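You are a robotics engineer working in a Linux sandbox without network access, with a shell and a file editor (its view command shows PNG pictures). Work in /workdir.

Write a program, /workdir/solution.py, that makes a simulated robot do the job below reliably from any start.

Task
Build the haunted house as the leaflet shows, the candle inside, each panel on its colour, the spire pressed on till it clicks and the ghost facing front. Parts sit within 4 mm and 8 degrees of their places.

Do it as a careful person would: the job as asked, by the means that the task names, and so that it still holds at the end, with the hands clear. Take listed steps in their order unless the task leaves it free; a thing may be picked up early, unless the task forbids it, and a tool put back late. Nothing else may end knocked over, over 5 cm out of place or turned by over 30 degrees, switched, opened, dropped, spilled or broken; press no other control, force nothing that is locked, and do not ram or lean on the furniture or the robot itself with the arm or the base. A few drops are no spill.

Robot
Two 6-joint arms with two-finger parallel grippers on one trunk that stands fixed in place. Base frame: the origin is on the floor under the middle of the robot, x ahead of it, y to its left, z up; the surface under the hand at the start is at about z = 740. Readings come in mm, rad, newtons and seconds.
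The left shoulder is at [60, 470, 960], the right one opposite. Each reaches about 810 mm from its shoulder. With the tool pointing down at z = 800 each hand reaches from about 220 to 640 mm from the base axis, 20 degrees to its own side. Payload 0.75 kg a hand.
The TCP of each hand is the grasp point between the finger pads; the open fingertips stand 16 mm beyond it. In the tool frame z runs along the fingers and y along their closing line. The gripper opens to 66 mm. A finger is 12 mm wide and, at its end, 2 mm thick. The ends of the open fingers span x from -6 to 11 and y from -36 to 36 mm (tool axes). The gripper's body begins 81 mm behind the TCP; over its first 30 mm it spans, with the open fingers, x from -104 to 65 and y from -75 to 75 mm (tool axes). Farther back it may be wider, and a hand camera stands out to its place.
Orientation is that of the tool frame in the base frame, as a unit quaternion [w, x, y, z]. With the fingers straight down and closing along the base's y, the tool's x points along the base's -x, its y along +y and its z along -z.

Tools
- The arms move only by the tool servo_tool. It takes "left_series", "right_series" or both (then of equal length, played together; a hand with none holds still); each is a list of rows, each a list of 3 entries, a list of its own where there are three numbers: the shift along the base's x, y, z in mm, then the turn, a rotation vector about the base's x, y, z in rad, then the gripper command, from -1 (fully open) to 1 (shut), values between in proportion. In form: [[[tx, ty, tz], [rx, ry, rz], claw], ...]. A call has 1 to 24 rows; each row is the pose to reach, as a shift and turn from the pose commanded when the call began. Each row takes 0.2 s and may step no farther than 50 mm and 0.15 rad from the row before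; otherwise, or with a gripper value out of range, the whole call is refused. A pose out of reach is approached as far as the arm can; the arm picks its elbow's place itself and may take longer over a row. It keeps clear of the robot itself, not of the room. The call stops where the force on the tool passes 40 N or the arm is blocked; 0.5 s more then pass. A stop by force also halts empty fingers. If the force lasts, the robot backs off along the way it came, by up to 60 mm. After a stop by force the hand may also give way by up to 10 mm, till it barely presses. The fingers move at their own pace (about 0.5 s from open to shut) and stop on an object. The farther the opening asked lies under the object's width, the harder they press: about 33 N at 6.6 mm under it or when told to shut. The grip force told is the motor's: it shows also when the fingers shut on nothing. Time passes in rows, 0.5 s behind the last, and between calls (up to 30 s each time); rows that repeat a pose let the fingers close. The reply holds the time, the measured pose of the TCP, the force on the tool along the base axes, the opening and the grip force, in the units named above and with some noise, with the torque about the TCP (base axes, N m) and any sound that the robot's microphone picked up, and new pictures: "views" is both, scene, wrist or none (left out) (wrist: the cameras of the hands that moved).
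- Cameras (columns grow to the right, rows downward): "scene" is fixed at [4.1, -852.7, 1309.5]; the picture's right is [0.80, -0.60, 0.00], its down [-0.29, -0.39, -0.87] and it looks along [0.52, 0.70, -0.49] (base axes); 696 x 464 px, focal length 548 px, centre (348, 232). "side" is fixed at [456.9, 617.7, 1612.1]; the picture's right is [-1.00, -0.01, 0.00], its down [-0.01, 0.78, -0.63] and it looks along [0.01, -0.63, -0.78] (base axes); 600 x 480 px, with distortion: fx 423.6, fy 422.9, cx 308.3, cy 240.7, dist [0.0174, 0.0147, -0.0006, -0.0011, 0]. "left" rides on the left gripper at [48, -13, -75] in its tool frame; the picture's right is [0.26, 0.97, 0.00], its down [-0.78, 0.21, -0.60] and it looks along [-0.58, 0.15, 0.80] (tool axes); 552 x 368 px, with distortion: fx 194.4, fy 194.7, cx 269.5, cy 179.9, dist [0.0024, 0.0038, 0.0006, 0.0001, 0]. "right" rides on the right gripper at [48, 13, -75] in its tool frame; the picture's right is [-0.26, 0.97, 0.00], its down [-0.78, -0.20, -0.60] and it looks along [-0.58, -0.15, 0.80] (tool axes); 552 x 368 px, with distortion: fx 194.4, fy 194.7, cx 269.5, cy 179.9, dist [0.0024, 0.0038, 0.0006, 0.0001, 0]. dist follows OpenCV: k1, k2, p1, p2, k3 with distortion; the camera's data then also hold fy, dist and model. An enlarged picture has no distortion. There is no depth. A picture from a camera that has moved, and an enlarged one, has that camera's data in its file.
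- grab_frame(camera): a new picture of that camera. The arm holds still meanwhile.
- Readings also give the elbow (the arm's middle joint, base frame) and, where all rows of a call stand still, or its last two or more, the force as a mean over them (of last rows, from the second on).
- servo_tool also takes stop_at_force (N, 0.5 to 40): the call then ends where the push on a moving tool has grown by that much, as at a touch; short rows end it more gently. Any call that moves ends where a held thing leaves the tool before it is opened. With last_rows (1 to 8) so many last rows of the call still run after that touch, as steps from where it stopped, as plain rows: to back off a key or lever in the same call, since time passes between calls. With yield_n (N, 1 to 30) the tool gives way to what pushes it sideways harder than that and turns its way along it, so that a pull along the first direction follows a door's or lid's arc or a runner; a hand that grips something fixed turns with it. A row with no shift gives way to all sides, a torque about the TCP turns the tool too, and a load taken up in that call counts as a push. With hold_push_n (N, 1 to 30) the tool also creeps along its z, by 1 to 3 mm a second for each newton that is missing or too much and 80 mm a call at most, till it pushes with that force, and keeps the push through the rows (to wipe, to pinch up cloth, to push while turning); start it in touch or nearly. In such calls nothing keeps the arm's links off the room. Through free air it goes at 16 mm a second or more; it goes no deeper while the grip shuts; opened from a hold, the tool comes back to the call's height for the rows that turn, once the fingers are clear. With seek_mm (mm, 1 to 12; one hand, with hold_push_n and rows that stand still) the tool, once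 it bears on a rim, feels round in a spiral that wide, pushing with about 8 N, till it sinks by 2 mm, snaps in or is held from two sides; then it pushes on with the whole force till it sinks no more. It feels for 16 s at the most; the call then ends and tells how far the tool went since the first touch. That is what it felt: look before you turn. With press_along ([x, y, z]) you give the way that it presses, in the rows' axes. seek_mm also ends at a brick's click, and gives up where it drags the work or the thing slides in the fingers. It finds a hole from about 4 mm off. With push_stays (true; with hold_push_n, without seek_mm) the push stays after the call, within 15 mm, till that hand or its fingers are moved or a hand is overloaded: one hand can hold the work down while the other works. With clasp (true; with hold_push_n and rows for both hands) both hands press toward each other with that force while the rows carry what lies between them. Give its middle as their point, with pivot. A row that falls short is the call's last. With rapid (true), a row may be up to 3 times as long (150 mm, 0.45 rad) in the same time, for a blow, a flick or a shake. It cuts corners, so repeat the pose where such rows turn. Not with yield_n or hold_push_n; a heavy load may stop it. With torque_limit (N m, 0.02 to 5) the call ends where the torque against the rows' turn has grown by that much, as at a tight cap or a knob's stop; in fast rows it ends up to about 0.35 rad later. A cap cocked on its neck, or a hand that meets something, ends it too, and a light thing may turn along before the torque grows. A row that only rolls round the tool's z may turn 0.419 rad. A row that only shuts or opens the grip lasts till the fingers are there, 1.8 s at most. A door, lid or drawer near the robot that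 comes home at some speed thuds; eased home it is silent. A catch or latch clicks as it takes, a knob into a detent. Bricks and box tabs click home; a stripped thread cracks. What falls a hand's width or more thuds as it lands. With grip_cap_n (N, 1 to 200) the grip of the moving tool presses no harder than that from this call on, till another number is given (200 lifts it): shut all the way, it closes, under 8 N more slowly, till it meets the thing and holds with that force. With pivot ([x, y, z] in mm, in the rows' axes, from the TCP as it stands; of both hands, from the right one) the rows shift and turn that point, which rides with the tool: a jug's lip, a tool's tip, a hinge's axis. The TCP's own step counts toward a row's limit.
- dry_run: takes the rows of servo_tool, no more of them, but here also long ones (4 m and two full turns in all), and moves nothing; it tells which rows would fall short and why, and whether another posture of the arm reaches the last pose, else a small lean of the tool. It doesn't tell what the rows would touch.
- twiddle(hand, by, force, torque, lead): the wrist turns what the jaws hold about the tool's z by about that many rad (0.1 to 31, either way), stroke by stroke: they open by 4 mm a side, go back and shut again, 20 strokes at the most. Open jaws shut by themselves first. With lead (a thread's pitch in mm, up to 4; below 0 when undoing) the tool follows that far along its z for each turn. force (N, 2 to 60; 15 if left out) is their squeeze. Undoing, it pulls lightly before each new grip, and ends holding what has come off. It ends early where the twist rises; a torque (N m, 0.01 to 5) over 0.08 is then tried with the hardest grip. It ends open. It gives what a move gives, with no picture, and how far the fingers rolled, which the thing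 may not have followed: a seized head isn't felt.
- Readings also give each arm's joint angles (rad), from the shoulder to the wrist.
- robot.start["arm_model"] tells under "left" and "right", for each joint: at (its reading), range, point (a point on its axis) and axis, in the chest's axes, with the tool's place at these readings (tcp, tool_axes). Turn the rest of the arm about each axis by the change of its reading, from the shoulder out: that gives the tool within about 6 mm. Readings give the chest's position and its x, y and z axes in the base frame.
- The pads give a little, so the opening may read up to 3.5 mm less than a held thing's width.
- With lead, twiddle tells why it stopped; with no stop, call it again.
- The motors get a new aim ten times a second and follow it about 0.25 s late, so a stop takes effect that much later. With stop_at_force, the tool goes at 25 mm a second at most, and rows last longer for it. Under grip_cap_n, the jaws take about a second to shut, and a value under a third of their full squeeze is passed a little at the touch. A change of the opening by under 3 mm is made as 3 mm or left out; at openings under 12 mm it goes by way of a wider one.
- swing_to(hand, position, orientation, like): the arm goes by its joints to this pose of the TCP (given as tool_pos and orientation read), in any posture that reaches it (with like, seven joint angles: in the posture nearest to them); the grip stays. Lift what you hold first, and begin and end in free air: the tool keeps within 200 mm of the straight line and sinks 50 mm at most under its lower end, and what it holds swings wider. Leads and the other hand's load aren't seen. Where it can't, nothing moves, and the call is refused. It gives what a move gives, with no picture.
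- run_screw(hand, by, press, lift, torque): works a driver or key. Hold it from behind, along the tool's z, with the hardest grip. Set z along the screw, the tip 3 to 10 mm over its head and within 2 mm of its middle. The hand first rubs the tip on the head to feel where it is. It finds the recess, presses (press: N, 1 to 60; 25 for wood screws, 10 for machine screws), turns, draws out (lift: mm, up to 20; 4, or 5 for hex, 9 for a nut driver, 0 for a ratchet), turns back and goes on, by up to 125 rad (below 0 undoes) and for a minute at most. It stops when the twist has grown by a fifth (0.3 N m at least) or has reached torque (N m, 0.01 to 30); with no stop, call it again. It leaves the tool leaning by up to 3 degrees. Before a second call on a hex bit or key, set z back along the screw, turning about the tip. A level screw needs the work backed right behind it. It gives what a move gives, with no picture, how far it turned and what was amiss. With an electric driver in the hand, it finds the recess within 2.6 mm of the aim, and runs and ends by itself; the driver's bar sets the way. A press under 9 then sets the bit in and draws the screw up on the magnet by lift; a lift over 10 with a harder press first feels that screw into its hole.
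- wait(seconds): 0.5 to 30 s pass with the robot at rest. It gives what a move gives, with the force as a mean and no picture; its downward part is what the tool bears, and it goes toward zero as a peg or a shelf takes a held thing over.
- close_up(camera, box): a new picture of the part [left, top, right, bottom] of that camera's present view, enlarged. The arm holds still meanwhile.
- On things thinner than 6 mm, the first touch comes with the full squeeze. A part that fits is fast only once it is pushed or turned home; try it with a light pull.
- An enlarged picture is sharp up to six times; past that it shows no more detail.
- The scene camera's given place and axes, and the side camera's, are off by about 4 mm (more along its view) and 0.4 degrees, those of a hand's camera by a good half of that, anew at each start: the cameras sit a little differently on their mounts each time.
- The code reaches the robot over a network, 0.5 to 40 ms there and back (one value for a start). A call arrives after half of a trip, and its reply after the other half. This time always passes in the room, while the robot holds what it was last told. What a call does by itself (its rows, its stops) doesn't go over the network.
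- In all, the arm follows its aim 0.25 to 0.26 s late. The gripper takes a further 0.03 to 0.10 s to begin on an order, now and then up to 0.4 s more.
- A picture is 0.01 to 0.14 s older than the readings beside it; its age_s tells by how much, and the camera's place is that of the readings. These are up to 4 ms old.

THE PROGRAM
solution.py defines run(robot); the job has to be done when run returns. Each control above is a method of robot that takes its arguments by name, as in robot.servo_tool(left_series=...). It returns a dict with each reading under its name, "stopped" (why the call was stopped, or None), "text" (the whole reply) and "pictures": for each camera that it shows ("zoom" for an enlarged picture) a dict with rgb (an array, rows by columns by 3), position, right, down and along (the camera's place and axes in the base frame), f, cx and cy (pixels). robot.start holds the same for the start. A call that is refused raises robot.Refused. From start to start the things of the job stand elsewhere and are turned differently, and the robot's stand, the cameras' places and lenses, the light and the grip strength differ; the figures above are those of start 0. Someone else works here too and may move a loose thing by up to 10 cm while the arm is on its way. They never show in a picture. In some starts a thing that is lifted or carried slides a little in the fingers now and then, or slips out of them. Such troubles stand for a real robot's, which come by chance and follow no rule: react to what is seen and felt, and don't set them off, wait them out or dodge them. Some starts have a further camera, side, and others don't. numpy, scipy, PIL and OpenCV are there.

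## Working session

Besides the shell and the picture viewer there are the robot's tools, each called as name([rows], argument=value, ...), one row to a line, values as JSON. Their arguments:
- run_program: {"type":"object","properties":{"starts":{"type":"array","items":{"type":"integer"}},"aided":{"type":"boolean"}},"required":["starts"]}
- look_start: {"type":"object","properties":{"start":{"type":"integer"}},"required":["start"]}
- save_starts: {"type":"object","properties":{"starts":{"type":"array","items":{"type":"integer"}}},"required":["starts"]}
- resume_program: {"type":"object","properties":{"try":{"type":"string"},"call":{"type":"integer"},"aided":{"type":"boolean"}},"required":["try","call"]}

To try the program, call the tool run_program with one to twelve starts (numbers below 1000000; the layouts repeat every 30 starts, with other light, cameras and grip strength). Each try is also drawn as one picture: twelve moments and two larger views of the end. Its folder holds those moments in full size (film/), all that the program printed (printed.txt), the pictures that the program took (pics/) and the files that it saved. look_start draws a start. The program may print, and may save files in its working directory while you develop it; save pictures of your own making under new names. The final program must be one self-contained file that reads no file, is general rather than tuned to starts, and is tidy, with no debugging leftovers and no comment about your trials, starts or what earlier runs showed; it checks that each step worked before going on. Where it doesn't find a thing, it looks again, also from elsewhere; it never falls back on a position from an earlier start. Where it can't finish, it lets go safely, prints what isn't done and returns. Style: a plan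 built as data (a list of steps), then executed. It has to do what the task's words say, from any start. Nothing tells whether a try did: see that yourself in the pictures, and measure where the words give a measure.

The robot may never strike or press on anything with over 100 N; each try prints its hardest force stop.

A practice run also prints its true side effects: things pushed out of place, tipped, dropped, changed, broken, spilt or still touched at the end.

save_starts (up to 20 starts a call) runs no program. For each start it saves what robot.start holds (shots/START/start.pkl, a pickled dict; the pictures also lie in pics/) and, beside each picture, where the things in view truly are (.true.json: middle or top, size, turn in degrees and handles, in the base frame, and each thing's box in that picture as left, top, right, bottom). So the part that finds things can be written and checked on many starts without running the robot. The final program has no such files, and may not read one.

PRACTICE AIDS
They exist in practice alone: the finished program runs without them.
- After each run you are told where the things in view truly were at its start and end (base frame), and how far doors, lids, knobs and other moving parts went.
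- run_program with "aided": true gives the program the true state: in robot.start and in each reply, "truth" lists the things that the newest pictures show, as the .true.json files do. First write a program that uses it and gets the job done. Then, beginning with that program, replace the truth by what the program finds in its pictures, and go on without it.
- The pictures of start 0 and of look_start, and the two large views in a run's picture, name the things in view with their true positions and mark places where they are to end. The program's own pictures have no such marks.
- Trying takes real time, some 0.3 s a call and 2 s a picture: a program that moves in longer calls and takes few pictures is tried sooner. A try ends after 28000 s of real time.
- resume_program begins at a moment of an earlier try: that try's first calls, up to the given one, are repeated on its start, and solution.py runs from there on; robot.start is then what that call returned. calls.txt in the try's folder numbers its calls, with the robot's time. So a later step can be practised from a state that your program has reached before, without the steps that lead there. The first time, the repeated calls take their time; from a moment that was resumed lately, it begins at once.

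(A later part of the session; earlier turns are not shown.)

View /tmp/m.png

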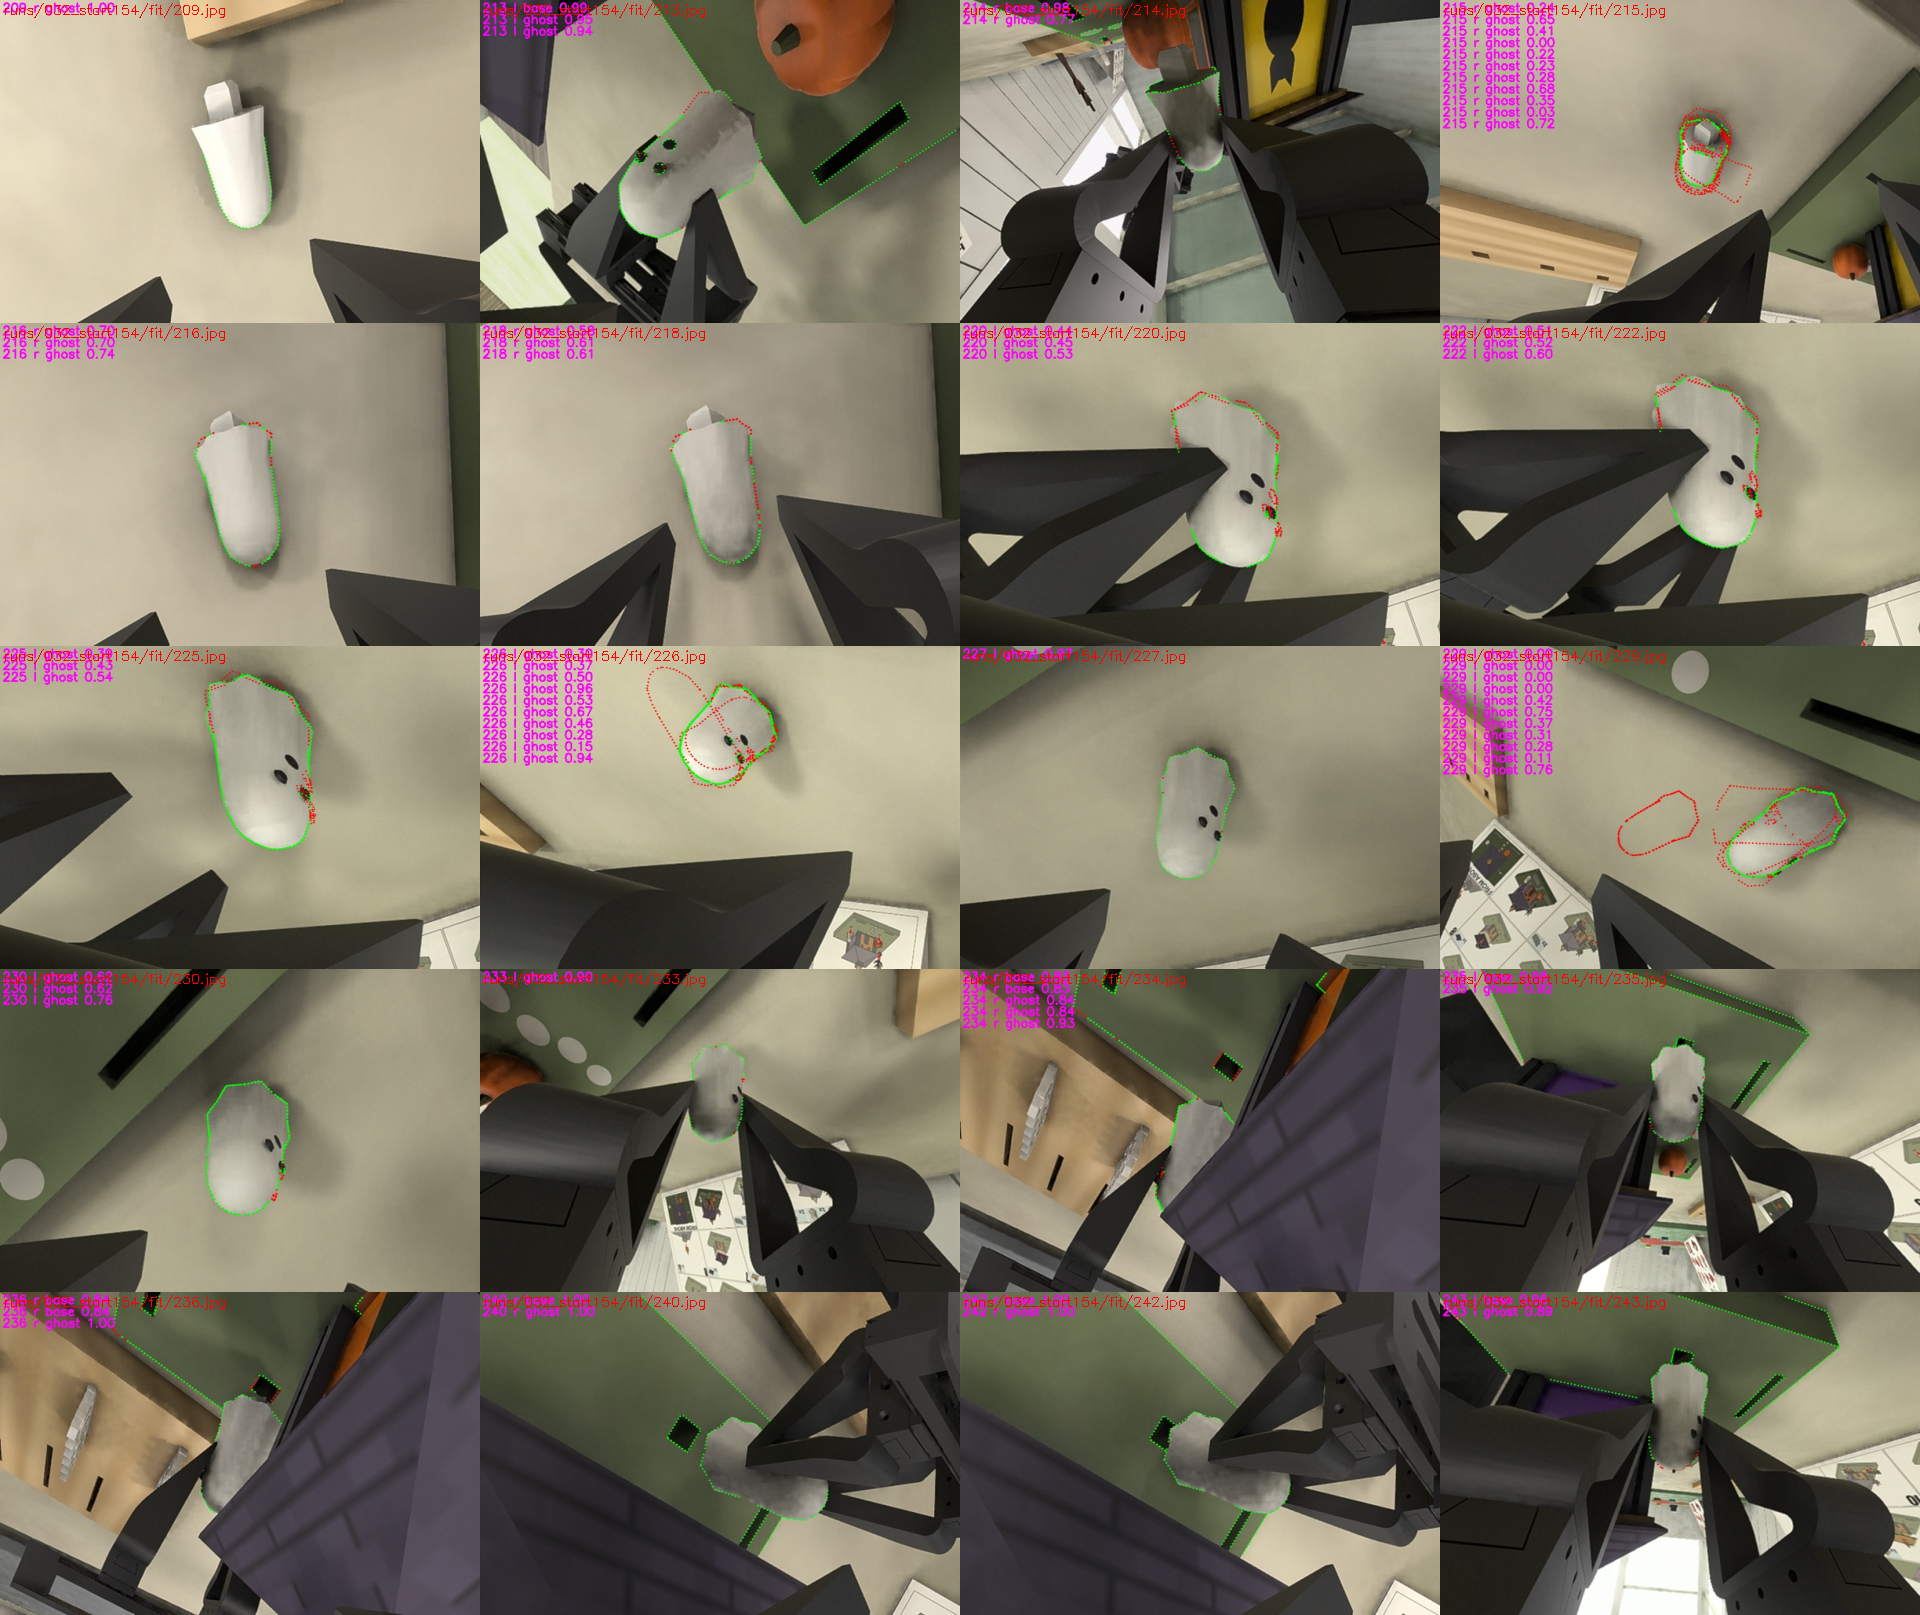

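```bash
cd /workdir && cat src/g_find.py
```

```text
# ---------------------------------------------------------------- finding

def light_and_tint(colours):
    light = colours.mean(-1)
    return light, colours - light[..., None]


class Template:
    """How some parts, taken as one body, look from all round: spots on them with their colours, and a halo."""

    INNER, HALO = 90, 36
    WAYS = np.array([tool_axes(2.39996 * k, np.arccos(1 - (k + 0.5) / 60)) for k in range(120)])

    def __init__(self, parts):
        self.parts, self.model = parts, parts[0][1]
        corners = np.concatenate([apply(T, model.corners) for T, model in parts])
        self.middle = (corners.min(0) + corners.max(0)) / 2
        self.radius = np.linalg.norm(corners - self.middle, axis=1).max()
        solids = [solid for _, model in parts for solid in model.solids]
        self.colours, numbers = np.unique([solid.colour for solid in solids], axis=0, return_inverse=True)
        self.numbers = dict(zip(map(id, solids), numbers.ravel()))

    @functools.lru_cache(None)
    def seen_along(self, way):
        axes, random = self.WAYS[way], np.random.default_rng(0)
        rim = 6 + 0.1 * self.radius
        ticks, pitch = np.linspace(-1, 1, 48, retstep=True)
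        plane = np.stack(np.meshgrid(ticks, ticks), -1).reshape(-1, 2) @ axes[:, :2].T * (self.radius + 1.5 * rim)
        eye, aloft = -500 * axes[:, 2], pose(5000 * UP - self.middle)
        rays = unit(plane - eye)
        depth, solids, _, _ = cast(eye + 5000 * UP, rays, [(None, aloft @ T, model) for T, model in self.parts])
        hits = np.flatnonzero(solids)
        numbers = np.array([self.numbers[solid] for solid in solids[hits]])
        chosen = np.resize(np.argsort(random.exponential(size=len(hits)) * np.sqrt(np.bincount(numbers)[numbers])), self.INNER)
        away = cv2.distanceTransform((solids == 0).reshape(48, 48).astype(np.uint8), cv2.DIST_L2, 3).ravel()
        halo = np.argsort(np.abs(away * pitch * (self.radius + 1.5 * rim) - rim) + 3 * random.random(len(away)))[:self.HALO]
        return self.middle + np.r_[eye + (rays * depth[:, None])[hits[chosen]], plane[halo]], numbers[chosen]

    def spots(self, views):
        """For each view of the body its spots, then its halo, and the numbers of the spots' colours."""
        sights = np.einsum('ni,nij->nj', views[:, :3, :3] @ self.middle + views[:, :3, 3], views[:, :3, :3])
        ways, which = np.unique((sights @ self.WAYS[:, :, 2].T).argmax(1), return_inverse=True)
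        return [np.array(column)[which] for column in zip(*map(self.seen_along, ways))]


def search_step(model):
    return max(5.0, model.radius / 9)


class Palette:
    """A picture's colours, balanced on the table, for searching things in it."""

    def __init__(self, picture, camera, scenery):
        self.picture, self.camera, self.maps = picture, camera, {}
        width, height = picture.size
        grid = np.stack(np.meshgrid(np.arange(1.5, width + 2, 4), np.arange(1.5, height + 2, 4)), -1)
        rays = picture.rays(grid.reshape(-1, 2)) @ camera[:3, :3].T
        depth, solids, _, _ = cast(camera[:3, 3], rays, scenery)
        spots = camera[:3, 3] + rays * depth[:, None]
        self.depth = cv2.erode(np.where(solids, depth, 1e4).reshape(grid.shape[:2]), np.ones((2, 2)))
        colours = cv2.GaussianBlur(picture.log, (0, 0), 0.8) - log_colour(TABLE).astype(np.float32)
        bare = (solids == 0) & (spots[:, 0] > 260) & (spots[:, 0] < 640) & (np.abs(spots[:, 1]) < 560)
        light, tint = light_and_tint(sample(cv2.blur(colours, (3, 3)), grid).reshape(-1, 3)[thinned(bare, 900)])
        if len(light) > 100:
            likely = (light > np.percentile(light, 85) - 0.35) * np.exp(-(tint ** 2).sum(1) / 0.15 ** 2)
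            kin = (np.linalg.norm(tint[:, None] - tint, axis=-1) < 0.02) * likely
            table = kin[kin.sum(1).argmax()] > 0
            picture.arm.balance = np.median(light[table]) + np.median(tint[table], axis=0)
        light, self.tint = light_and_tint(colours - picture.arm.balance.astype(np.float32))
        off_tint = (self.tint ** 2).sum(-1)
        table = np.exp(-0.5 * (off_tint / 0.025 ** 2 + (light / 0.3) ** 2))
        self.light = light - cv2.GaussianBlur(light * table, (0, 0), 22) / (cv2.GaussianBlur(table, (0, 0), 22) + 0.005)
        self.no_table = 1 - np.exp(-0.5 * (off_tint / 0.04 ** 2 + (self.light / np.where(self.light > 0, 0.11, 0.4)) ** 2))

    def likeness(self, colour):
        """For each pixel, from 0 to 1, how well it shows this colour."""
        if tuple(colour) not in self.maps:
            light, tint = light_and_tint(colour - log_colour(TABLE))
            off_tint = ((self.tint - tint) ** 2).sum(-1) / (0.045 + 0.25 * norm(tint)) ** 2
            off_light = ((self.light - light) / np.where(self.light > light, 0.3, 0.55)) ** 2
            self.maps[tuple(colour)] = (np.exp(-0.5 * (off_tint + off_light)) * self.no_table).astype(np.float32)
        return self.maps[tuple(colour)]

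    def lookup(self, seen):
        """The rows and columns of points in the camera's frame, and how far behind them the known things lie."""
        pixels = np.rint(self.picture.pixels(seen.astype(np.float32)))
        inside = self.picture.holds(pixels, 0)
        columns, rows = np.moveaxis((pixels * inside[..., None]).astype(int), -1, 0)
        return rows, columns, inside * self.depth[rows // 4, columns // 4] - np.linalg.norm(seen, axis=-1)

    def scores(self, template, poses):
        """How well the template's colours show at each pose, and end at its outline."""
        views = inverse(self.camera) @ poses
        points, numbers = template.spots(views)
        rows, columns, behind = self.lookup(points @ views[:, :3, :3].transpose(0, 2, 1) + views[:, None, :3, 3])
        maps, n = np.array([self.likeness(colour) for colour in template.colours]), template.INNER
        inner = ((behind[:, :n] > -8) * (maps[numbers, rows[:, :n], columns[:, :n]] - 0.15)).mean(1)
        halo, bare, at = behind[:, n:] > -40, behind[:, n:] > 3000, (rows[:, n:], columns[:, n:])
        outer = ((halo * np.maximum(maps.max(0)[at], 0.6 * bare * self.no_table[at])).sum(1) + 1) / (halo.sum(1) + 2)
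        return inner - outer * min(1.0, 45 / template.radius)

    def sightings(self, template, places, rest, most=5):
        """The likeliest poses of a thing that rests in this way on one of these places, with their scores."""
        model = template.model
        step, random = search_step(model), np.random.default_rng(3)
        likeness = cv2.GaussianBlur(np.max([self.likeness(colour) for colour in template.colours], axis=0), (0, 0), 3)
        rows, columns, behind = self.lookup(apply(inverse(self.camera), places + apply(rest, model.middle)))
        chosen = places[thinned((behind > -8) * likeness[rows, columns] > 0.12, 1500)]
        if not len(chosen):
            return []
        turns = model.turns if rest[2, 2] > 0.99 else 1
        yaws = np.arange(0, 360 / turns, 18) if turns else [0]
        trials = np.concatenate([flat_poses(chosen, np.full(len(chosen), yaw * DEG)) @ rest for yaw in yaws])
        scores = np.concatenate([self.scores(template, trials[k:k + 2000]) for k in range(0, len(trials), 2000)])
        found = []
        while len(found) < 2 * most and scores.max() > -0.15:
            T = trials[scores.argmax()]
            apart = np.linalg.norm(trials[:, :3, 3] - T[:3, 3], axis=1) / model.radius
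            scores[apart + np.linalg.norm(trials[:, :3, :3] - T[:3, :3], axis=(1, 2)) / 2 < 0.9] = -1
            for size in (0.7, 0.4, 0.2, 0.1):
                noise = random.normal(size=(80, 3)) * size * (np.arange(80) > 0)[:, None]
                middle = apply(T, model.middle)
                nearby = flat_poses(middle + noise * [step, step, 0], noise[:, 2] * 15 * DEG) @ pose(-middle) @ T
                rated = self.scores(template, nearby)
                T = nearby[rated.argmax()]
            found.append((rated.max(), T))
        found.sort(key=lambda entry: -entry[0])
        return [(score, T) for k, (score, T) in enumerate(found)
                if not any(norm((T - other)[:3, 3]) < 0.4 * model.radius and np.allclose(T[:3, :3], other[:3, :3], atol=0.4)
                           for _, other in found[:k])][:most]


def patch(middle, length, width):
    return np.array([(middle[0] + i * length, middle[1] + j * width, BOARD_Z) for i in (-1, 0, 1) for j in (-1, 0, 1)])


def landmarks(thing, T=None):
    """Some points of a thing, for judging how well it shows."""
    model = thing.model
    points = model.cloud[thinned(model.cloud[:, 2] >= min(0, model.high[2]) - 0.5, 24)]
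    return apply(thing.pose if T is None else T, points)


def around(points, margin):
    return (points + margin * np.r_[np.eye(3), -np.eye(3)][:, None]).reshape(-1, 3)


def support(thing):
    """The thing on the table that this one rides on, or else itself."""
    return support(thing.holder) if isinstance(thing.holder, Thing) else thing


def away_from(seen):
    """A bias against lines of sight that have been used."""
    return lambda sights: sum((4 * np.exp(2 * (sights @ sight - 1)) for sight in seen), np.zeros(len(sights)))


STILL, NUDGED = np.zeros(6), spread(0.8, 0.05, 0.02, 0.4)


class Finder:
    """Calibrates the arms on the base, and finds things and finds them again."""

    OVERVIEWS = [(400, 370), (560, 360), (380, 130), (580, 140), (470, 520), (320, 400)]

    def __init__(self, scene, mover):
        self.scene, self.mover = scene, mover
        self.overviews, self.postures = [], {arm: [] for arm in scene.arms}

    def survey(self):
        scene = self.scene
        for arm in scene.arms:
            arm.get_in_step()
        for arm in scene.arms:
            self.mover.park(scene.other(arm))
            self.calibrate(arm)
            for x, y in self.OVERVIEWS[:3]:
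                self.overview(arm, (x, y * arm.flank))
        for thing in scene.things.values():
            if not thing.found and thing.holder is None:
                self.search(thing)
        corners = np.concatenate([apply(thing.pose, thing.model.corners) for thing in scene.present()])
        scene.floor, scene.front, scene.back = TABLE_Z, corners[:, 0].min(), corners[:, 0].max() + 10
        self.overviews = []

    def calibrate(self, arm):
        """Looks at the base from six unlike postures, which tells how the joints truly stand."""
        base, seen = self.scene.things['base'], 0
        for distance, slope in [(480, 60), (330, 45), (330, 65), (380, 35), (300, 50), (330, 50)] * 2:
            points = landmarks(base) if base.found else patch((460, 0), 150, 150)
            if seen < 6 and self.look_from_elsewhere(arm, points, distance, slope=slope, through=[base]):
                picture = self.scene.picture(arm, points + 0.3 * (points - points.mean(0)) if seen else None)
                seen += base.found and self.track(picture, base, STILL) or self.identify(picture, base)
        if seen < 4:
            raise Trouble(f'the {arm.side} camera does not find the base')

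    def look_from_elsewhere(self, arm, points, distance, **wishes):
        there = self.mover.watch(arm, points, distance, unlike=self.postures[arm][-8:], **wishes)
        self.postures[arm].append(arm.q)
        return there

    def overview(self, arm, middle):
        if self.look_from_elsewhere(arm, patch(middle, 150, 220), 470, slope=60, through=self.scene.present()):
            picture = self.scene.picture(arm, patch(middle, 190, 270))
            hands = [entry for entry in self.scene.scenery(arm) if entry[0] in self.scene.arms]
            self.overviews.append((picture, picture.pose, hands))

    def viewer(self, point):
        """The empty hand that is best placed to look at a point."""
        return max(self.scene.arms, key=lambda arm: arm.flank * point[1] - 1000 * bool(arm.held))

    def places(self, thing, near):
        """Points where a thing may rest: on the table, or on top of a board if it may have fallen there."""
        step = search_step(thing.model)
        places = np.stack(np.meshgrid(np.arange(*TABLE_X, step), np.arange(*TABLE_Y, step), [TABLE_Z]), -1).reshape(-1, 3)
        for board in map(self.scene.things.get, ['base', *RACKED]) if thing.home else ():
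            top = board.model.solids[0]
            places[(np.abs(apply(inverse(board.pose), places) - top.middle) < top.half)[:, :2].all(1), 2] = board.pose[2, 3]
        return places if near is None else places[np.linalg.norm(places[:, :2] - near[:2], axis=1) < 170]

    def sightings(self, palette, thing, near=None):
        """Where a thing may be by its colours: its scores, holders and poses."""
        scene, model, template = self.scene, thing.model, Template(self.scene.parts(thing))
        space = Space([(other.pose, other.model) for other in scene.present(scene.family(thing))], 0)
        found = [(palette.scores(template, host.pose @ spot[None])[0] + 0.3, host, host.pose @ spot)
                 for host, spot in thing.haunts.items() if host.found]
        for rest in model.rests if thing.home or thing.name == 'ghost' else model.rests[:1]:
            found += [(score, None, T) for score, T in palette.sightings(template, self.places(thing, near), rest)
                      if space.clearance([(T, model)], 0) > -7][:3]
        return [entry for entry in found if entry[0] > -0.05]

    def identify(self, picture, thing, near=None):
        """Finds a thing in a picture by its colours and then by its outline; True if it is there."""
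        scene = self.scene
        palette = Palette(picture, picture.pose, scene.scenery(picture.arm, scene.family(thing)))
        before, fits = (thing.holder, thing.local, thing.placed), []
        for score, holder, T in self.sightings(palette, thing, near):
            local = T if holder is None else inverse(holder.pose) @ T
            thing.put(holder, local, spread(6, 0.5, 1, 7))
            fit = scene.fit(picture, thing, laden=True)
            if fit.sound() and fit.share > 0.6:
                fits.append((fit.share + 0.5 * score, holder, local, fit))
        if not fits:
            thing.put(*before[:2], spread(2, 0.5, 1, 2))
            thing.placed = before[2]
            return False
        _, holder, local, fit = max(fits, key=lambda entry: entry[0])
        thing.put(holder, local, IN_RACK * 2 if holder else spread(60, 0.3, 0.2 + 2 * (local[2, 2] < 0.99), 30))
        scene.take(picture, thing, fit)
        self.track(picture, thing, STILL)
        return True

    def confirm(self, arm, thing):
        """Whether a thing that was just found also shows along another line of sight; if not, it is forgotten."""
        seen = [self.sight(arm, thing)]
        for slope in (40, 55):
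            if self.mover.watch(arm, landmarks(thing), 180 + thing.model.radius, slope=slope, bias=away_from(seen)):
                if self.track(self.scene.picture(arm, around(landmarks(thing), 45)), thing, NUDGED, (1, 4)):
                    return True
                seen.append(self.sight(arm, thing))
        thing.placed = len(seen) == 1
        return thing.placed

    def sight(self, arm, thing):
        return unit(apply(thing.pose, thing.model.middle) - (arm.pose @ arm.eye)[:3, 3])

    def search(self, thing, near=None):
        """Follows up the likeliest sightings in the overviews with a close look, and takes more of them when they run out."""
        scene, tried, hints, read = self.scene, [], [], 0
        thing.placed = False
        flanks = (1, -1) if near is None or near[1] > 0 else (-1, 1)
        places = [(x, y * flank) for x, y in self.OVERVIEWS[3:] + self.OVERVIEWS[:3] for flank in flanks]
        places = places if near is None else [near] * 3 + sorted(places, key=lambda place: norm(near[:2] - place))[:6]
        while True:
            for picture, camera, hands in self.overviews[read:]:
                known = [(other, other.pose, other.model) for other in scene.present()]
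                hints += self.sightings(Palette(picture, camera, hands + known), thing)
            read = len(self.overviews)
            hints = [hint for hint in hints if sum(norm(hint[2][:3, 3] - spot) < 45 for spot in tried) < 1 + (hint[0] > 0.3)]
            if hints and len(tried) < 4 + read:
                T = max(hints, key=lambda hint: hint[0])[2]
                tried.append(T[:3, 3])
                arm, points = self.viewer(T[:3, 3]), landmarks(thing, T)
                if self.look_from_elsewhere(arm, points, 200 + thing.model.radius, slope=45):
                    if self.identify(scene.picture(arm, around(points, 45)), thing, T[:3, 3]) and self.confirm(arm, thing):
                        return True
            elif places:
                place = places.pop(0)
                self.overview(self.viewer(place), place)
            else:
                return False

    def find_again(self, thing):
        """Looks for a thing, and first for what it rides on, where it was last and then farther round."""
        if support(thing) is not thing and not self.find_again(support(thing)):
            return False
        place = apply(thing.pose, thing.model.middle)
        arm = self.viewer(place)
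        self.mover.park(self.scene.other(arm))
        for slope in (50, 35) if thing.placed else ():
            if self.look_from_elsewhere(arm, landmarks(thing), 220 + thing.model.radius, slope=slope):
                picture = self.scene.picture(arm, around(landmarks(thing), 100))
                if self.track(picture, thing, NUDGED if thing.holder is None else IN_RACK) or self.identify(picture, thing, place):
                    break
        else:
            self.overviews = []
            if not self.search(thing, place if place[2] > 0.5 * TABLE_Z else None):
                return False
        thing.missed = False
        return True

    def track(self, picture, thing, doubt, scales=(1, 4, 10)):
        """Measures a thing that may have shifted by about this much, or by a good deal more if that fits better."""
        scene, belief, needed = self.scene, self.scene.belief, 0.0
        before, best = belief.cover, (None, belief.cover)
        for scale in scales if doubt.any() else (1,):
            belief.cover = before.copy()
            thing.loosen(scale * doubt)
            fit = scene.fit(picture, thing)
            if fit.sound(expected=scale <= 1) and fit.share > needed:
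                best, needed = (fit, belief.cover), fit.share + 0.15
            needed = max(needed, 0.8)
            if needed > 1:
                break
        fit, belief.cover = best
        if fit:
            scene.take(picture, thing, fit)
            if thing.name == 'ghost' and not thing.model.turns:
                self.find_face(picture, thing)
        return bool(fit)

    def find_face(self, picture, ghost):
        """Tries the ghost's turns for one at which dark eyes and mouth show with white above and below."""
        yaws = np.arange(0, 360, 3) * DEG
        poses = ghost.pose @ flat_poses(np.zeros((len(yaws), 3)), yaws)
        spots = np.array([[apply(T, FACE + height * UP) for height in (0, -5, 5)] for T in poses])
        rays = spots - picture.pose[:3, 3]
        depth = cast(picture.pose[:3, 3], unit(rays).reshape(-1, 3), self.scene.scenery(picture.arm, [ghost]))[0]
        pixels = picture.pixels(apply(inverse(picture.pose), spots))
        shown = ((depth.reshape(rays.shape[:-1]) > np.linalg.norm(rays, axis=-1)) & picture.holds(pixels)).all(1)
        shown &= np.einsum('nij,kj,nki->nk', poses[:, :3, :3], unit(FACE * [1, 1, 0]), unit(rays[:, 0])) < -0.35
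        light = sample(cv2.GaussianBlur(picture.log, (0, 0), 1.2), pixels).mean(-1)
        dark = np.clip(light[:, 1:].min(1) - light[:, 0], 0, 1.5)
        best = (shown * (dark - 0.35)).sum(1).argmax()
        if (dark[best][shown[best]] > 0.45).sum() >= max(2, shown[best].sum()):
            ghost.model = ghost_model(True)
            ghost.put(ghost.holder, ghost.local @ flat_pose(0, 0, 0, yaws[best]), spread(1, 0.5, 1, 1))
            self.scene.belief.loosen(ghost.span, np.diag(spread(0, 0, 0, 4) ** 2))
            self.track(picture, ghost, STILL)
```

```bash
cd /workdir && cat src/b_models.py
```

```text
# ---------------------------------------------------------------- the kit

TABLE_Z, BOARD_Z, LAWN_Z = 740.0, 760.0, 772.0
TABLE = (185, 176, 145)
LAWN, HOLE, STONE, WOOD = (112, 121, 82), (32, 33, 23), (192, 185, 162), (192, 161, 110)
ORANGE, GREEN, YELLOW, PURPLE = (232, 133, 48), (125, 185, 78), (238, 203, 55), (155, 106, 175)
BLACK, SLATE, BARK, WHITE = (62, 59, 55), (86, 79, 86), (106, 82, 64), (215, 210, 190)
GOLD, RIND, WAX, FLAME = (223, 174, 70), (235, 115, 42), (226, 220, 189), (255, 205, 90)


@dataclass(eq=False)
class Model:
    """A thing's shape, with z up from the plane that it sits on when it is in its place."""
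    solids: list
    turns: int = 1          # in how many turns about z it looks the same; 0 if it is round
    entry: float = 0.0      # how far it goes down from the first touch until it sits
    grasps: list = ()       # more of them follow from its turns
    leans: tuple = (0,)     # by how many degrees about its x it is tipped when it rests on a flat top
    stands: bool = False    # whether it can be set down on the way
    bother: float = 3.5     # what it costs to change hands or grasps on the way
    snap: float = 0.0       # how much of its way down it has to be pressed
    tips: list = ()         # grasps from which the fingers bear on it from above

    def __post_init__(self):
        self.corners = np.concatenate([solid.corners for solid in self.solids])
        self.low, self.high = self.corners.min(0), self.corners.max(0)
        self.middle = (self.low + self.high) / 2
        self.radius = np.linalg.norm(self.corners - self.middle, axis=1).max()
        self.foot = self.corners[self.corners[:, 2] < self.low[2] + 0.5]

    def cloud(self):
        cloud = np.concatenate([skin(self.solids, 7)[0]] + [solid.ridges(3.5) for solid in self.solids])
        return cloud[np.unique(np.round(cloud / 3), axis=0, return_index=True)[1]]

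    def rests(self):
        """Its poses at rest on the plane z = 0, with its middle over the origin."""
        turned = [pose(R=rot_x(lean * DEG)) @ pose(-self.middle) for lean in self.leans]
        return [raised(T, -apply(T, self.corners)[:, 2].min()) for T in turned]

    def alike(self, T, if_round=18):
        """The poses in which it looks as it does in this one."""
        count = self.turns or if_round
        return np.array([T @ flat_pose(0, 0, 0, 2 * np.pi * k / count) for k in range(count)])


@dataclass(eq=False)
class Grasp:
    pose: np.ndarray        # of the tool, in the thing's frame
    width: float
    cost: float


def grasps(spots, width, tilts=range(-70, 71, 10), headings=(0,), cost=0.0, short=0.0):
    """Grasps with the pads on these spots (x, z), or some mm short; the fingers close level and across the heading."""
    found = []
    for (x, z), heading, tilt in itertools.product(spots, headings, tilts):
        R = tool_axes(heading * DEG, tilt * DEG)
        found.append(Grasp(pose(np.array([x, 0, z]) - R @ (PAD + short * UP), R), width, cost + 0.3 * (tilt < -5)))
    return found


PAD = np.array([2.5, 0.0, 7.0])


def tenon(length, width, depth, colour, chamfer=2.0):
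    return loft([(-depth, length - 2 * chamfer, width - 2 * chamfer), (3 - depth, length, width), (0, length, width)], colour)


def holes(size, places, z=0.0):
    return [block(size, z - 1, z + 0.02, HOLE, at) for at in places]


def base_model():
    solids = [block((280, 220), -32, 0, LAWN), lathe([(-1, 19.8), (0.02, 19.8)], (57, 61, 42), (0, 40), sides=32),
              lathe([(0, 3), (7, 3), (11, 1.5)], (173, 150, 100), (-50, -56), sides=12, sharp=False)]
    solids += holes((12.8, 12.8), [(-50, -10), (50, -10), (-50, 90), (50, 90), (106, -25.6)])
    solids += holes((20.8, 6.8), [(-108, 40)]) + holes((56.8, 6.8), [(-85, -95), (85, -95)])
    solids += [block((76, 10), -1, 0.3, ORANGE, (0, -10)), block((76, 10), -1, 0.3, GREEN, (0, 90)),
               block((10, 76), -1, 0.3, YELLOW, (-50, 40)), block((10, 76), -1, 0.3, PURPLE, (50, 40))]
    solids += [lathe([(-1, 11), (0.3, 11)], STONE, at, squash=8.5 / 11)
               for at in ((3, -34.5), (-3, -55.5), (3, -76.5), (-3, -97.5))]
    return Model(solids)


def candle_model():
    return Model([lathe([(0, 17), (2, 19), (34.5, 19), (36, 17.5)], WAX, sides=32),
                  lathe([(36, 2.1), (42, 4.2), (50, 2.4), (55, 0.4)], FLAME, sides=12)],
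                 0, 14, grasps([(0, 28)], 38), (0, 90), stands=True)


def post_model():
    return Model([block((20, 20), 0, 100, BLACK), tenon(12, 12, 13, BLACK),
                  lathe([(100, 4), (106, 4), (113, 1.9)], BLACK, sides=16)],
                 4, 13, grasps([(0, 76)], 20) + grasps([(0, 88)], 20, cost=0.6)
                 + grasps([(0, 55)], 20, (-70, -55, -40, 40, 55, 70), cost=0.6, short=5), (0, 90), bother=6)


def panel_model(colour):
    return Model([loft([(0, 85, 2), (3, 89, 4), (99, 89, 4)], colour)],
                 2, 100, grasps([(0, 83)], 4) + grasps([(-16, 85), (16, 85)], 4, cost=0.2) + grasps([(-35, 85), (35, 85)], 4, cost=1), bother=8)


def ceiling_model():
    solids = [block((130, 130), 0, 6, WOOD), loft([(6, 16, 16), (63, 16, 16), (69, 10.2, 10.2)], WOOD),
              lathe([(69, 3.9), (83, 3.9), (88, 2)], WOOD, sides=16)]
    solids += [lathe([(5, 5), (6.02, 5)], (95, 80, 60), (x, y), sides=16) for x in (-50, 50) for y in (-50, 50)]
    return Model(solids, 4, 13, grasps([(0, 42)], 16), bother=15)


def roof_model():
    return Model([loft([(0, 148, 148), (46, 32, 32)], SLATE), block((32, 32), 46, 70, BLACK)] + holes((16.8, 16.8), [(0, 0)], 70),
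                 4, 82, grasps([(0, 59)], 32), bother=15)


def spire_model():
    return Model([lathe([(0, 11.7), (14.5, 12), (18, 9.5), (22.5, 3.7)], GOLD), lathe([(22.5, 3.7), (40, 1.2)], GOLD, sides=12)],
                 0, 13, grasps([(0, 15.5)], 24), (0, 90), stands=True, snap=4, tips=grasps([(0, 33)], 7, range(-50, 51, 10), short=3))


def pumpkin_model():
    body = [(0, 12), (1.5, 15), (7, 18.7), (13, 20.3), (20, 20.3), (27, 18.7), (31.5, 15), (32.6, 11)]
    return Model([lathe(body, RIND), lathe([(32.6, 2.9), (40, 2)], (60, 65, 35), sides=8)],
                 0, 12, grasps([(0, 17)], 41, short=2) + grasps([(0, 18)], 41, cost=4, short=7), (0, 90), stands=True)


FACE = np.array([(-4.5, -13.5, 39.3), (4.5, -13.5, 39.3), (0, -14.4, 29.2)])


def ghost_model(faced):
    """With its face, its wavy hem and its square foot, or round while it is not known where the face is."""
    solids = [lathe([(12, 15.2), (35, 14), (42, 13.2), (48, 11.2), (52.5, 6.6), (54.3, 2.5)], WHITE)]
    if faced:
        fold = np.r_[lathe([(0, 16.1), (14, 15)]).corners, [(17.9, 0, 0), (-17.9, 0, 0)]]
        solids += [Solid(fold @ rot_z(k * np.pi / 4), WHITE) for k in range(4)] + [block((12, 12), -12, 0, WHITE, sharp=False)]
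        solids += [Solid(apply(pose(at, rot_x(np.pi / 2)), lathe([(-0.4, r), (0.4, r)], sides=12).corners), HOLE)
                   for at, r in zip(FACE, (1.9, 1.9, 2.3))]
    else:
        solids += [lathe([(0, 17), (14, 15)], WHITE, sharp=False), lathe([(-12, 5), (0, 7)], WHITE, sides=12, sharp=False)]
    headings = range(0, 360, 15) if faced else (0,)
    return Model(solids, int(faced), 12, grasps([(0, 30)], 28, range(-105, 106, 15), headings, short=3), (0, 97),
                 stands=True, bother=5)


def tree_model():
    outlines = [[(-15.8, 0), (15.8, 0), (7, 20.5), (-7, 20.5)], [(-7, 20.5), (7, 20.5), (4.3, 80), (-4.3, 80)],
                [(-4.3, 80), (4.3, 80), (0, 115)]]
    for branch in ([(5.9, 44.5), (18.6, 52), (26.7, 71.5), (5.4, 55)], [(4.8, 69.5), (14.5, 76.5), (20.3, 96), (4.3, 80)]):
        outlines += [branch, [(-x, z) for x, z in branch]]
    return Model([slab(outline, 6, BARK) for outline in outlines] + [tenon(20, 6, 13, BARK, 1.5)], 2, 13,
                 grasps([(0, 52), (0, 75)], 6) + grasps([(-11, 84), (11, 84)], 6, cost=0.5)
                 + grasps([(0, 97)], 6, range(-50, 51, 10), cost=1.5)
                 + grasps([(0, 30)], 6, (-60, -50, -40, 40, 50, 60, 70), cost=0.3)
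                 + grasps([(0, 31)], 13, (-70, -60, 60, 70, 80), (90,), cost=1, short=2))


def fence_model():
    solids = [block((80, 6), 0, 5, WHITE), block((80, 6), 20.7, 25.7, WHITE), tenon(56, 6, 13, WHITE, 1.5)]
    solids += [loft([(0, 8.2, 5.8), (33.3, 8.2, 5.8), (39.5, 0.4, 5.8)], WHITE, (x, 0)) for x in (np.arange(6) - 2.5) * 14.05]
    return Model(solids, 2, 13, grasps([(0, 23)], 6) + grasps([(-14, 23), (14, 23)], 6, cost=0.35)
                 + grasps([(-28, 23), (28, 23)], 6, cost=0.9))


def post_rack_model():
    return Model([block((230, 120), -20, 0, WOOD, (0, -35))] + holes((12.8, 12.8), [(x, 0) for x in (-87, -29, 29, 87)] + [(57, -67)]))


def panel_rack_model():
    return Model([block((248, 190), -20, 0, WOOD)] + holes((89.8, 4.8), [(-62, y) for y in (-72, -24, 24, 72)])
                 + holes((56.8, 6.8), [(62, -72), (62, 0)]) + holes((20.8, 6.8), [(62, 72)]))


def kit():
    post, fence = post_model(), fence_model()
    return {'base': base_model(), 'post rack': post_rack_model(), 'panel rack': panel_rack_model(),
            'post 1': post, 'post 2': post, 'post 3': post, 'post 4': post, 'fence 1': fence, 'fence 2': fence,
            'yellow panel': panel_model(YELLOW), 'green panel': panel_model(GREEN),
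            'orange panel': panel_model(ORANGE), 'purple panel': panel_model(PURPLE),
            'roof': roof_model(), 'ceiling': ceiling_model(), 'tree': tree_model(), 'spire': spire_model(),
            'pumpkin': pumpkin_model(), 'candle': candle_model(), 'ghost': ghost_model(False)}


RACKED = {
    'post rack': {**{f'post {k + 1}': (58 * k - 87, 0, 0) for k in range(4)}, 'spire': (-56, -68, 0)},
    'panel rack': {'purple panel': (-62, -72, -14), 'green panel': (-62, -24, -14), 'orange panel': (-62, 24, -14),
                   'yellow panel': (-62, 72, -14), 'fence 1': (62, -72, 0), 'fence 2': (62, 0, 0), 'tree': (62, 72, 0)}}
SPARE_HOLE = (57, -67, 0)


@functools.lru_cache(None)
def fingers_model(opening):
    sections = ((17, (-3, 8.5), 2), (-42, (-25, 30), 22), (-77, (-20, 24), 25))
    return Model([Solid([(x, side * (opening / 2 + y), z) for z, xs, thickness in sections for x in xs for y in (0, thickness)])
                  for side in (-1, 1)])


@functools.lru_cache(None)
def hand_model(opening):
    boxes = [((-23, 16), (-76, 76), (-77, -96)), ((38, 66), (-26, 26), (-64, -91)),
             ((-105, -25), (-24, 24), (-93, -136)), ((-33, 33), (-33, 33), (-96, -230))]
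    return Model(fingers_model(opening).solids + [Solid(list(itertools.product(*box))) for box in boxes])


FOREARM = Model([block((60, 60), 0, 300)])
```

```bash
cd /workdir && cat src/h_route.py
```

```text
# ---------------------------------------------------------------- routes

STANDOFF, LIFT, HOVER = 40.0, 30.0, 22.0
GAPE, NARROW_GAPE = 14.0, 6.0
ALOFT = pose((500, 0, 1500))
LAWN_SPOTS = [(105, 80), (105, 25), (100, -61), (55, -58), (0, -72), (-100, -61), (-108, -10), (-108, 85)]
MEETINGS = np.array([pose(spot, rot_z(yaw * DEG) @ rot_y(pitch * DEG) @ rot_x(roll * DEG))
                     for spot in [(290, 0, 1000), (290, 0, 1060), (350, 0, 1110), (330, 110, 1060), (330, -110, 1060)]
                     for yaw in range(0, 360, 20) for pitch in range(-60, 61, 20) for roll in (-35, 0, 35)])


@dataclass
class Hold:
    """One arm's share in carrying a thing: its grasp, and the thing's poses where it takes it and lets go."""
    arm: Arm
    grasp: Grasp
    start: np.ndarray
    end: np.ndarray
    gape: float = GAPE      # how much wider than the thing the fingers are as they come round it


def backed(T, distance=STANDOFF):
    return T @ pose((0, 0, -distance))


def open_hand(grasp, gape=GAPE):
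    return hand_model(round(grasp.width + gape))


@functools.lru_cache(None)
def fitting_grasps(model):
    """The grasps at which the open hand keeps clear of the thing itself."""
    space = Space([(ALOFT, model)])
    return [grasp for grasp in model.grasps if space.clearance([(ALOFT @ grasp.pose, open_hand(grasp))], 3) > 2.5]


def crowding(room):
    return ((12 - room) / 6) ** 2 if room > 2.5 else np.inf


@functools.lru_cache(None)
def beside(model, first):
    """What it costs a second hand to hold a thing beside the first, by the thing's turn between them and its grasp."""
    space = Space([(ALOFT @ first.pose, open_hand(first))])

    def cost(tool, grasp):
        if tool[:3, 2] @ first.pose[:3, 2] > 0.8 or norm(apply(tool, PAD) - apply(first.pose, PAD)) < 20:
            return np.inf
        coming = [backed(tool, distance) for distance in (0, STANDOFF / 2, STANDOFF)]
        parting = [pose(distance * first.pose[:3, 2]) @ tool for distance in (STANDOFF / 2, STANDOFF)]
        return crowding(space.clearance([(ALOFT @ T, open_hand(grasp)) for T in coming + parting], 16) - 4)

    return np.array([[cost(turn @ grasp.pose, grasp) for grasp in fitting_grasps(model)] for turn in model.alike(np.eye(4))])


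def effort(arm, stages):
    """The worst strain among tool poses that follow one another; inf where the wrist would flip between them."""
    q = arm.postures(stages)
    return np.where(np.abs(q - q[0]).max((0, -1)) < 1.2, arm.chain.strain(q).max(0), np.inf)


def towing(handle, move):
    """The hand's move that tows a host by this handle through the given one."""
    return move if handle.model.turns else pose((move @ handle.pose - handle.pose)[:3, 3])


class Station:
    """Alike poses of a thing at one place, and what it costs to hold it there, by arm, pose and grasp."""

    def __init__(self, arms, grasps, poses, rise, space, gape=GAPE):
        self.arms, self.grasps, self.poses, self.space, self.gape = arms, grasps, poses, space, gape
        tools = poses[:, None] @ np.array([grasp.pose for grasp in grasps])
        self.stages = np.array([tools, raised(tools, rise), backed(tools)])
        self.strain = np.array([effort(arm, self.stages) for arm in arms])

    def crowding(self, k, n, arm=None):
        room, grasp = 12.0, self.grasps[n]
        for T in self.stages[:, k, n]:
            if room > 2.5:
                room = self.space.clearance([(T, open_hand(grasp, self.gape))] + ([arm.forearm_at(T)] if arm else []), room)
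        return crowding(room)

    def cheapest(self):
        """For each arm and grasp the least cost, and the number of the pose that gives it."""
        costs, numbers = np.full(self.strain.shape[::2], np.inf), np.zeros(self.strain.shape[::2], int)
        for a, n in np.ndindex(costs.shape):
            for k in np.argsort(self.strain[a, :, n]):
                if self.strain[a, k, n] < costs[a, n]:
                    cost = self.strain[a, k, n] + self.crowding(k, n, self.arms[a])
                    if cost < costs[a, n]:
                        costs[a, n], numbers[a, n] = cost, k
        return costs, numbers

    def best(self, further, limit):
        """The cheapest way (arm, pose, grasp) to hold it here, given further costs for each arm and grasp."""
        costs, way = self.strain + further[:, None], None
        for a, k, n in zip(*np.unravel_index(np.argsort(costs, axis=None)[:80], costs.shape)):
            if costs[a, k, n] < limit:
                cost = costs[a, k, n] + self.crowding(k, n, self.arms[a])
                if cost < limit:
                    limit, way = cost, (a, k, n)
        return (limit, way) if way else (np.inf, None)

    def after(self, moves):
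        """Roughly the least cost for each arm and grasp, had the place and all round it made each of these moves."""
        costs = np.full((len(moves), *self.strain.shape[::2]), np.inf)
        for n in range(len(self.grasps)):
            crowd = np.array([self.crowding(k, n) for k in range(len(self.poses))])
            roomy = np.isfinite(crowd)
            if roomy.any():
                stages = moves[:, None] @ self.stages[:, None, roomy, n]
                costs[..., n] = np.array([effort(arm, stages) + crowd[roomy] for arm in self.arms]).min(-1).T
        return costs


class Router:
    """Chooses arms and grasps that take a thing to its place: directly, by setting it down or by the other hand."""

    def __init__(self, scene):
        self.scene = scene

    def free_spots(self, thing):
        """Poses in which a thing could stand on the lawn or on the table."""
        scene, base, foot = self.scene, self.scene.things['base'], -thing.model.low[2]
        lawn = [base.pose @ pose((x, y, foot)) for x, y in LAWN_SPOTS]
        table = [pose((x, y, TABLE_Z + foot)) for y in (0, 30, -30, 60, -60, 90, -90, 130, -130, 180, -180, 240, -240, 300, -300)
                 for x in np.arange(scene.front + 25, 620, 25 if abs(y) < 100 else 60)]
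        found = []
        for spots, but, room in ((lawn, [base, thing], 10), (table, [thing], 22)):
            space = Space([(other.pose, other.model) for other in scene.present(but)], 0)
            found += [T for T in spots if space.clearance([(T, thing.model)], room) >= room]
        return [T @ flat_pose(0, 0, 0, yaw * DEG) for T in found for yaw in range(0, 360, 40 if thing.model.turns else 360)]

    def route(self, thing, seats, shunned, gape, direct=False, towards=None):
        """The holds that take a thing to one of these poses, best one towards a point, and their cost.

        It shuns holds that have been tried.
        """
        arms, model = self.scene.arms, thing.model
        space, grasps = self.scene.space(but=[thing]), list(fitting_grasps(model))
        if thing.holder in arms:
            grasps.append(Grasp(inverse(thing.local), thing.holder.opening + 2, 0))
            starts, taking = [thing.pose], np.full((2, len(grasps)), np.inf)
            taking[arms.index(thing.holder), -1], first = 0, np.zeros(taking.shape, int)
        else:
            starts = model.alike(thing.pose)
            taking, first = Station(arms, grasps, starts, LIFT, space, gape).cheapest()
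        ends = np.concatenate([model.alike(seat) for seat in seats])
        target = Station(arms, grasps, ends, model.entry + HOVER, space)
        if towards is not None:
            target.strain += np.linalg.norm(ends[:, None, :3, 3] - towards, axis=-1) / 60
        giving, last = target.cheapest()
        own = np.array([[grasp.cost + 2 * sum(hold.arm is arm and hold.grasp is grasp for hold in shunned) for grasp in grasps]
                        for arm in arms])
        a, n = np.unravel_index((taking + giving + own).argmin(), taking.shape)
        cost = (taking + giving + own)[a, n]
        holds = [Hold(arms[a], grasps[n], starts[first[a, n]], ends[last[a, n]], gape)]
        taking, giving = taking + own + model.bother, giving + own
        if cost > taking.min() + giving.min() and not direct:
            relay = (self.via_stand if model.stands else self.via_air)(thing, grasps, taking, giving, cost, space)
            if relay:
                cost, (a, left, m), (b, taken, n) = relay
                holds = [Hold(arms[a], grasps[m], starts[first[a, m]], left, gape),
                         Hold(arms[b], grasps[n], taken, ends[last[b, n]])]
        return holds, cost

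    def via_stand(self, thing, grasps, taking, giving, limit, space):
        """The cheapest way to set a thing down and to take it anew: its cost, and twice an arm, a pose and a grasp."""
        relay, stations = None, [Station(self.scene.arms, grasps, thing.model.alike(T), LIFT, space) for T in self.free_spots(thing)]
        least = np.array([[(station.strain + further[:, None]).min() for further in (taking, giving)] for station in stations])
        for k in np.argsort(least.sum(1)) if stations else ():
            if least[k].sum() >= limit:
                break
            station = stations[k]
            cost, one = station.best(taking, limit - least[k, 1] - 0.2)
            more, two = station.best(giving, limit - cost) if one else (0, None)
            if two:
                limit = cost + more
                relay = (limit, *((a, station.poses[j], n) for a, j, n in (one, two)))
        return relay

    def via_air(self, thing, grasps, taking, giving, limit, space):
        """The same for passing it from one hand to the other."""
        arms, model, relay = self.scene.arms, thing.model, None
        sharing, places = np.array([beside(model, grasp) for grasp in grasps]), MEETINGS @ pose(-model.middle)
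        costs = taking[:, :, None, None] + sharing + giving[::-1, None, None, :sharing.shape[2]]
        for a, m, j, n in zip(*np.unravel_index(np.argsort(costs, axis=None)[:24], costs.shape)):
            cost, turn = costs[a, m, j, n], model.alike(np.eye(4))[j]
            if cost + 0.3 >= limit:
                break
            holds = (arms[a], grasps[m].pose), (arms[1 - a], turn @ grasps[n].pose)
            strain = sum(effort(arm, np.array([places @ tool, backed(places @ tool, 2 * STANDOFF)])) for arm, tool in holds)
            for k in np.argsort(strain)[:30]:
                if cost + strain[k] < limit:
                    one, two = ([(places[k] @ tool, hand_model(30)), arm.forearm_at(places[k] @ tool)] for arm, tool in holds)
                    if min(space.clearance(one + two + [(places[k], model)], 30), Space(one).clearance(two[1:], 30),
                           Space(two).clearance(one[1:], 30)) >= 30:
                        limit = cost + strain[k]
                        relay = (limit, (a, places[k], m), (1 - a, places[k] @ turn, n))
        return relay

    def hold_to_press(self, thing):
        """The best hold on the tip of a thing that waits to be pressed home."""
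        arms, tips = self.scene.arms, thing.model.tips
        station = Station(arms, tips, thing.model.alike(thing.pose), 0, self.scene.space(but=[thing]))
        _, way = station.best(np.array([[tip.cost for tip in tips]]), np.inf)
        if not way:
            raise NoWay(thing)
        a, k, n = way
        return Hold(arms[a], tips[n], station.poses[k], station.poses[k])

    def prospects(self, jobs, host, moves):
        """Roughly what the jobs (a part, its seat on the base) would cost after each of these moves of a host."""
        scene, base = self.scene, self.scene.things['base']
        built, gone, total = [(thing.pose, thing.model) for thing in scene.family(base)], scene.family(base), 0
        for thing, seat in jobs:
            model, grasps, still = thing.model, fitting_grasps(thing.model), np.eye(4)[None]
            gone.append(thing)
            if host is base or thing.holder is host:
                source = Station(scene.arms, grasps, model.alike(thing.pose), LIFT, scene.space(but=gone))
                target = Station(scene.arms, grasps, model.alike(base.pose @ seat), model.entry + HOVER, Space(built))
                taking = np.minimum(source.after(still if host is base else moves) + [grasp.cost for grasp in grasps], 20)
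                giving = np.minimum(target.after(moves if host is base else still), 20)
                relay = taking.min((1, 2)) + giving.min((1, 2))
                if not model.stands:
                    sharing = np.array([beside(model, grasp).min(0) for grasp in grasps])
                    relay = ((taking[..., None] + sharing).min(2) + giving[:, ::-1]).min((1, 2))
                total = total + np.minimum((taking + giving).min((1, 2)), relay + model.bother) ** 1.5
            built.append((base.pose @ seat, model))
        return total

    def best_tow(self, jobs, host, handle, home, leash, but, worth):
        """The move of a host, towed by a part on it, that eases the jobs most; None if it is not worth so much.

        It turns as it trails behind the part, and stays within a leash of its home.
        """
        scene, T = self.scene, host.pose
        board, grip = Model(host.model.solids[:1]), handle.pose[:3, 3]
        space = Space([(thing.pose, thing.model) for thing in scene.present(scene.family(host) + list(but))], 0, scene.back + 10)
        room, lever = min(space.clearance([(T, board)], 9), 9) - 1, grip - apply(T, board.middle)
        ticks = np.linspace(-1.3 * leash, 1.3 * leash, 31)
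        moves = [flat_pose(*(grip + (x, y, 0)), (lever[0] * y - lever[1] * x) / (board.radius ** 2 + norm(lever[:2]) ** 2)) @ pose(-grip)
                 for x in ticks for y in ticks]
        moves = np.array([np.eye(4)] + [
            move for move in moves if norm((move @ T - home)[:2, 3]) < leash and norm((move @ T - T)[:2, 3]) > 10
            and (move @ T)[0, 3] > scene.front + 80
            and all(space.clearance([(between(T, move @ T, share), board)], room) >= room for share in (1, 0.7, 0.35))])
        corners = (moves @ T @ np.c_[board.corners, np.ones(8)].T)[:, :3]
        overhang = np.maximum(scene.front - corners[:, 0].min(1), 0)
        costs = self.prospects(jobs, host, moves) + (overhang / 20) ** 2 + np.linalg.norm(corners - corners[0], axis=1).mean(1) / 25
        costs[0] -= worth
        return moves[costs.argmin()] if costs.argmin() else None

    def tow_hold(self, host, handle, move):
        """The hold on a part that tows its host through a move, or through as much of it as can be done."""
        scene, grasps, family = self.scene, fitting_grasps(handle.model), self.scene.family(host)
        for share in (1, 0.65, 0.35):
            part = between(host.pose, move @ host.pose, share) @ inverse(host.pose)
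            ends = [Station(scene.arms, grasps, towing(handle, M) @ handle.model.alike(handle.pose), 0,
                            scene.space(family, [(M @ thing.pose, thing.model) for thing in family if thing is not handle]))
                    for M in (np.eye(4), part)]
            costs, best = ends[0].strain + ends[1].strain + [grasp.cost for grasp in grasps], (np.inf, None)
            for a, k, n in zip(*np.unravel_index(np.argsort(costs, axis=None), costs.shape)):
                if costs[a, k, n] < best[0]:
                    cost = costs[a, k, n] + sum(end.crowding(k, n, scene.arms[a]) for end in ends)
                    if cost < best[0]:
                        best = cost, Hold(scene.arms[a], grasps[n], ends[0].poses[k], ends[1].poses[k])
            if best[1]:
                return best[1], part
        raise Trouble(f'no hand can slide the {host.name}')

    def spots_to_wait(self, thing, seats, move, swept):
        """The free spots from which a thing is best taken to its seat later, when the base has made a move."""
        scene, base, model = self.scene, self.scene.things['base'], thing.model
        earlier, grasps = list(seats)[:list(seats).index(thing)], fitting_grasps(model)
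        house = [(move @ base.pose, base.model)] + [(move @ base.pose @ seats[part], part.model) for part in earlier]
        space, rated = scene.space([base, thing] + earlier, house), []
        giving = Station(scene.arms, grasps, model.alike(move @ base.pose @ seats[thing]), model.entry + HOVER, space).cheapest()[0]
        for T in self.free_spots(thing):
            on_lawn = T[2, 3] > BOARD_Z
            if on_lawn or swept.clearance([(T, model)], 20) >= 20:
                station = Station(scene.arms, grasps, model.alike(move @ T if on_lawn else T), LIFT, space)
                further = np.minimum(giving - giving.min() if np.isfinite(giving.min()) else 0 * giving, model.bother + 3)
                rated.append((station.best(further, 20)[0], T))
        return [T for _, T in sorted(rated, key=lambda entry: entry[0])[:10]]
```

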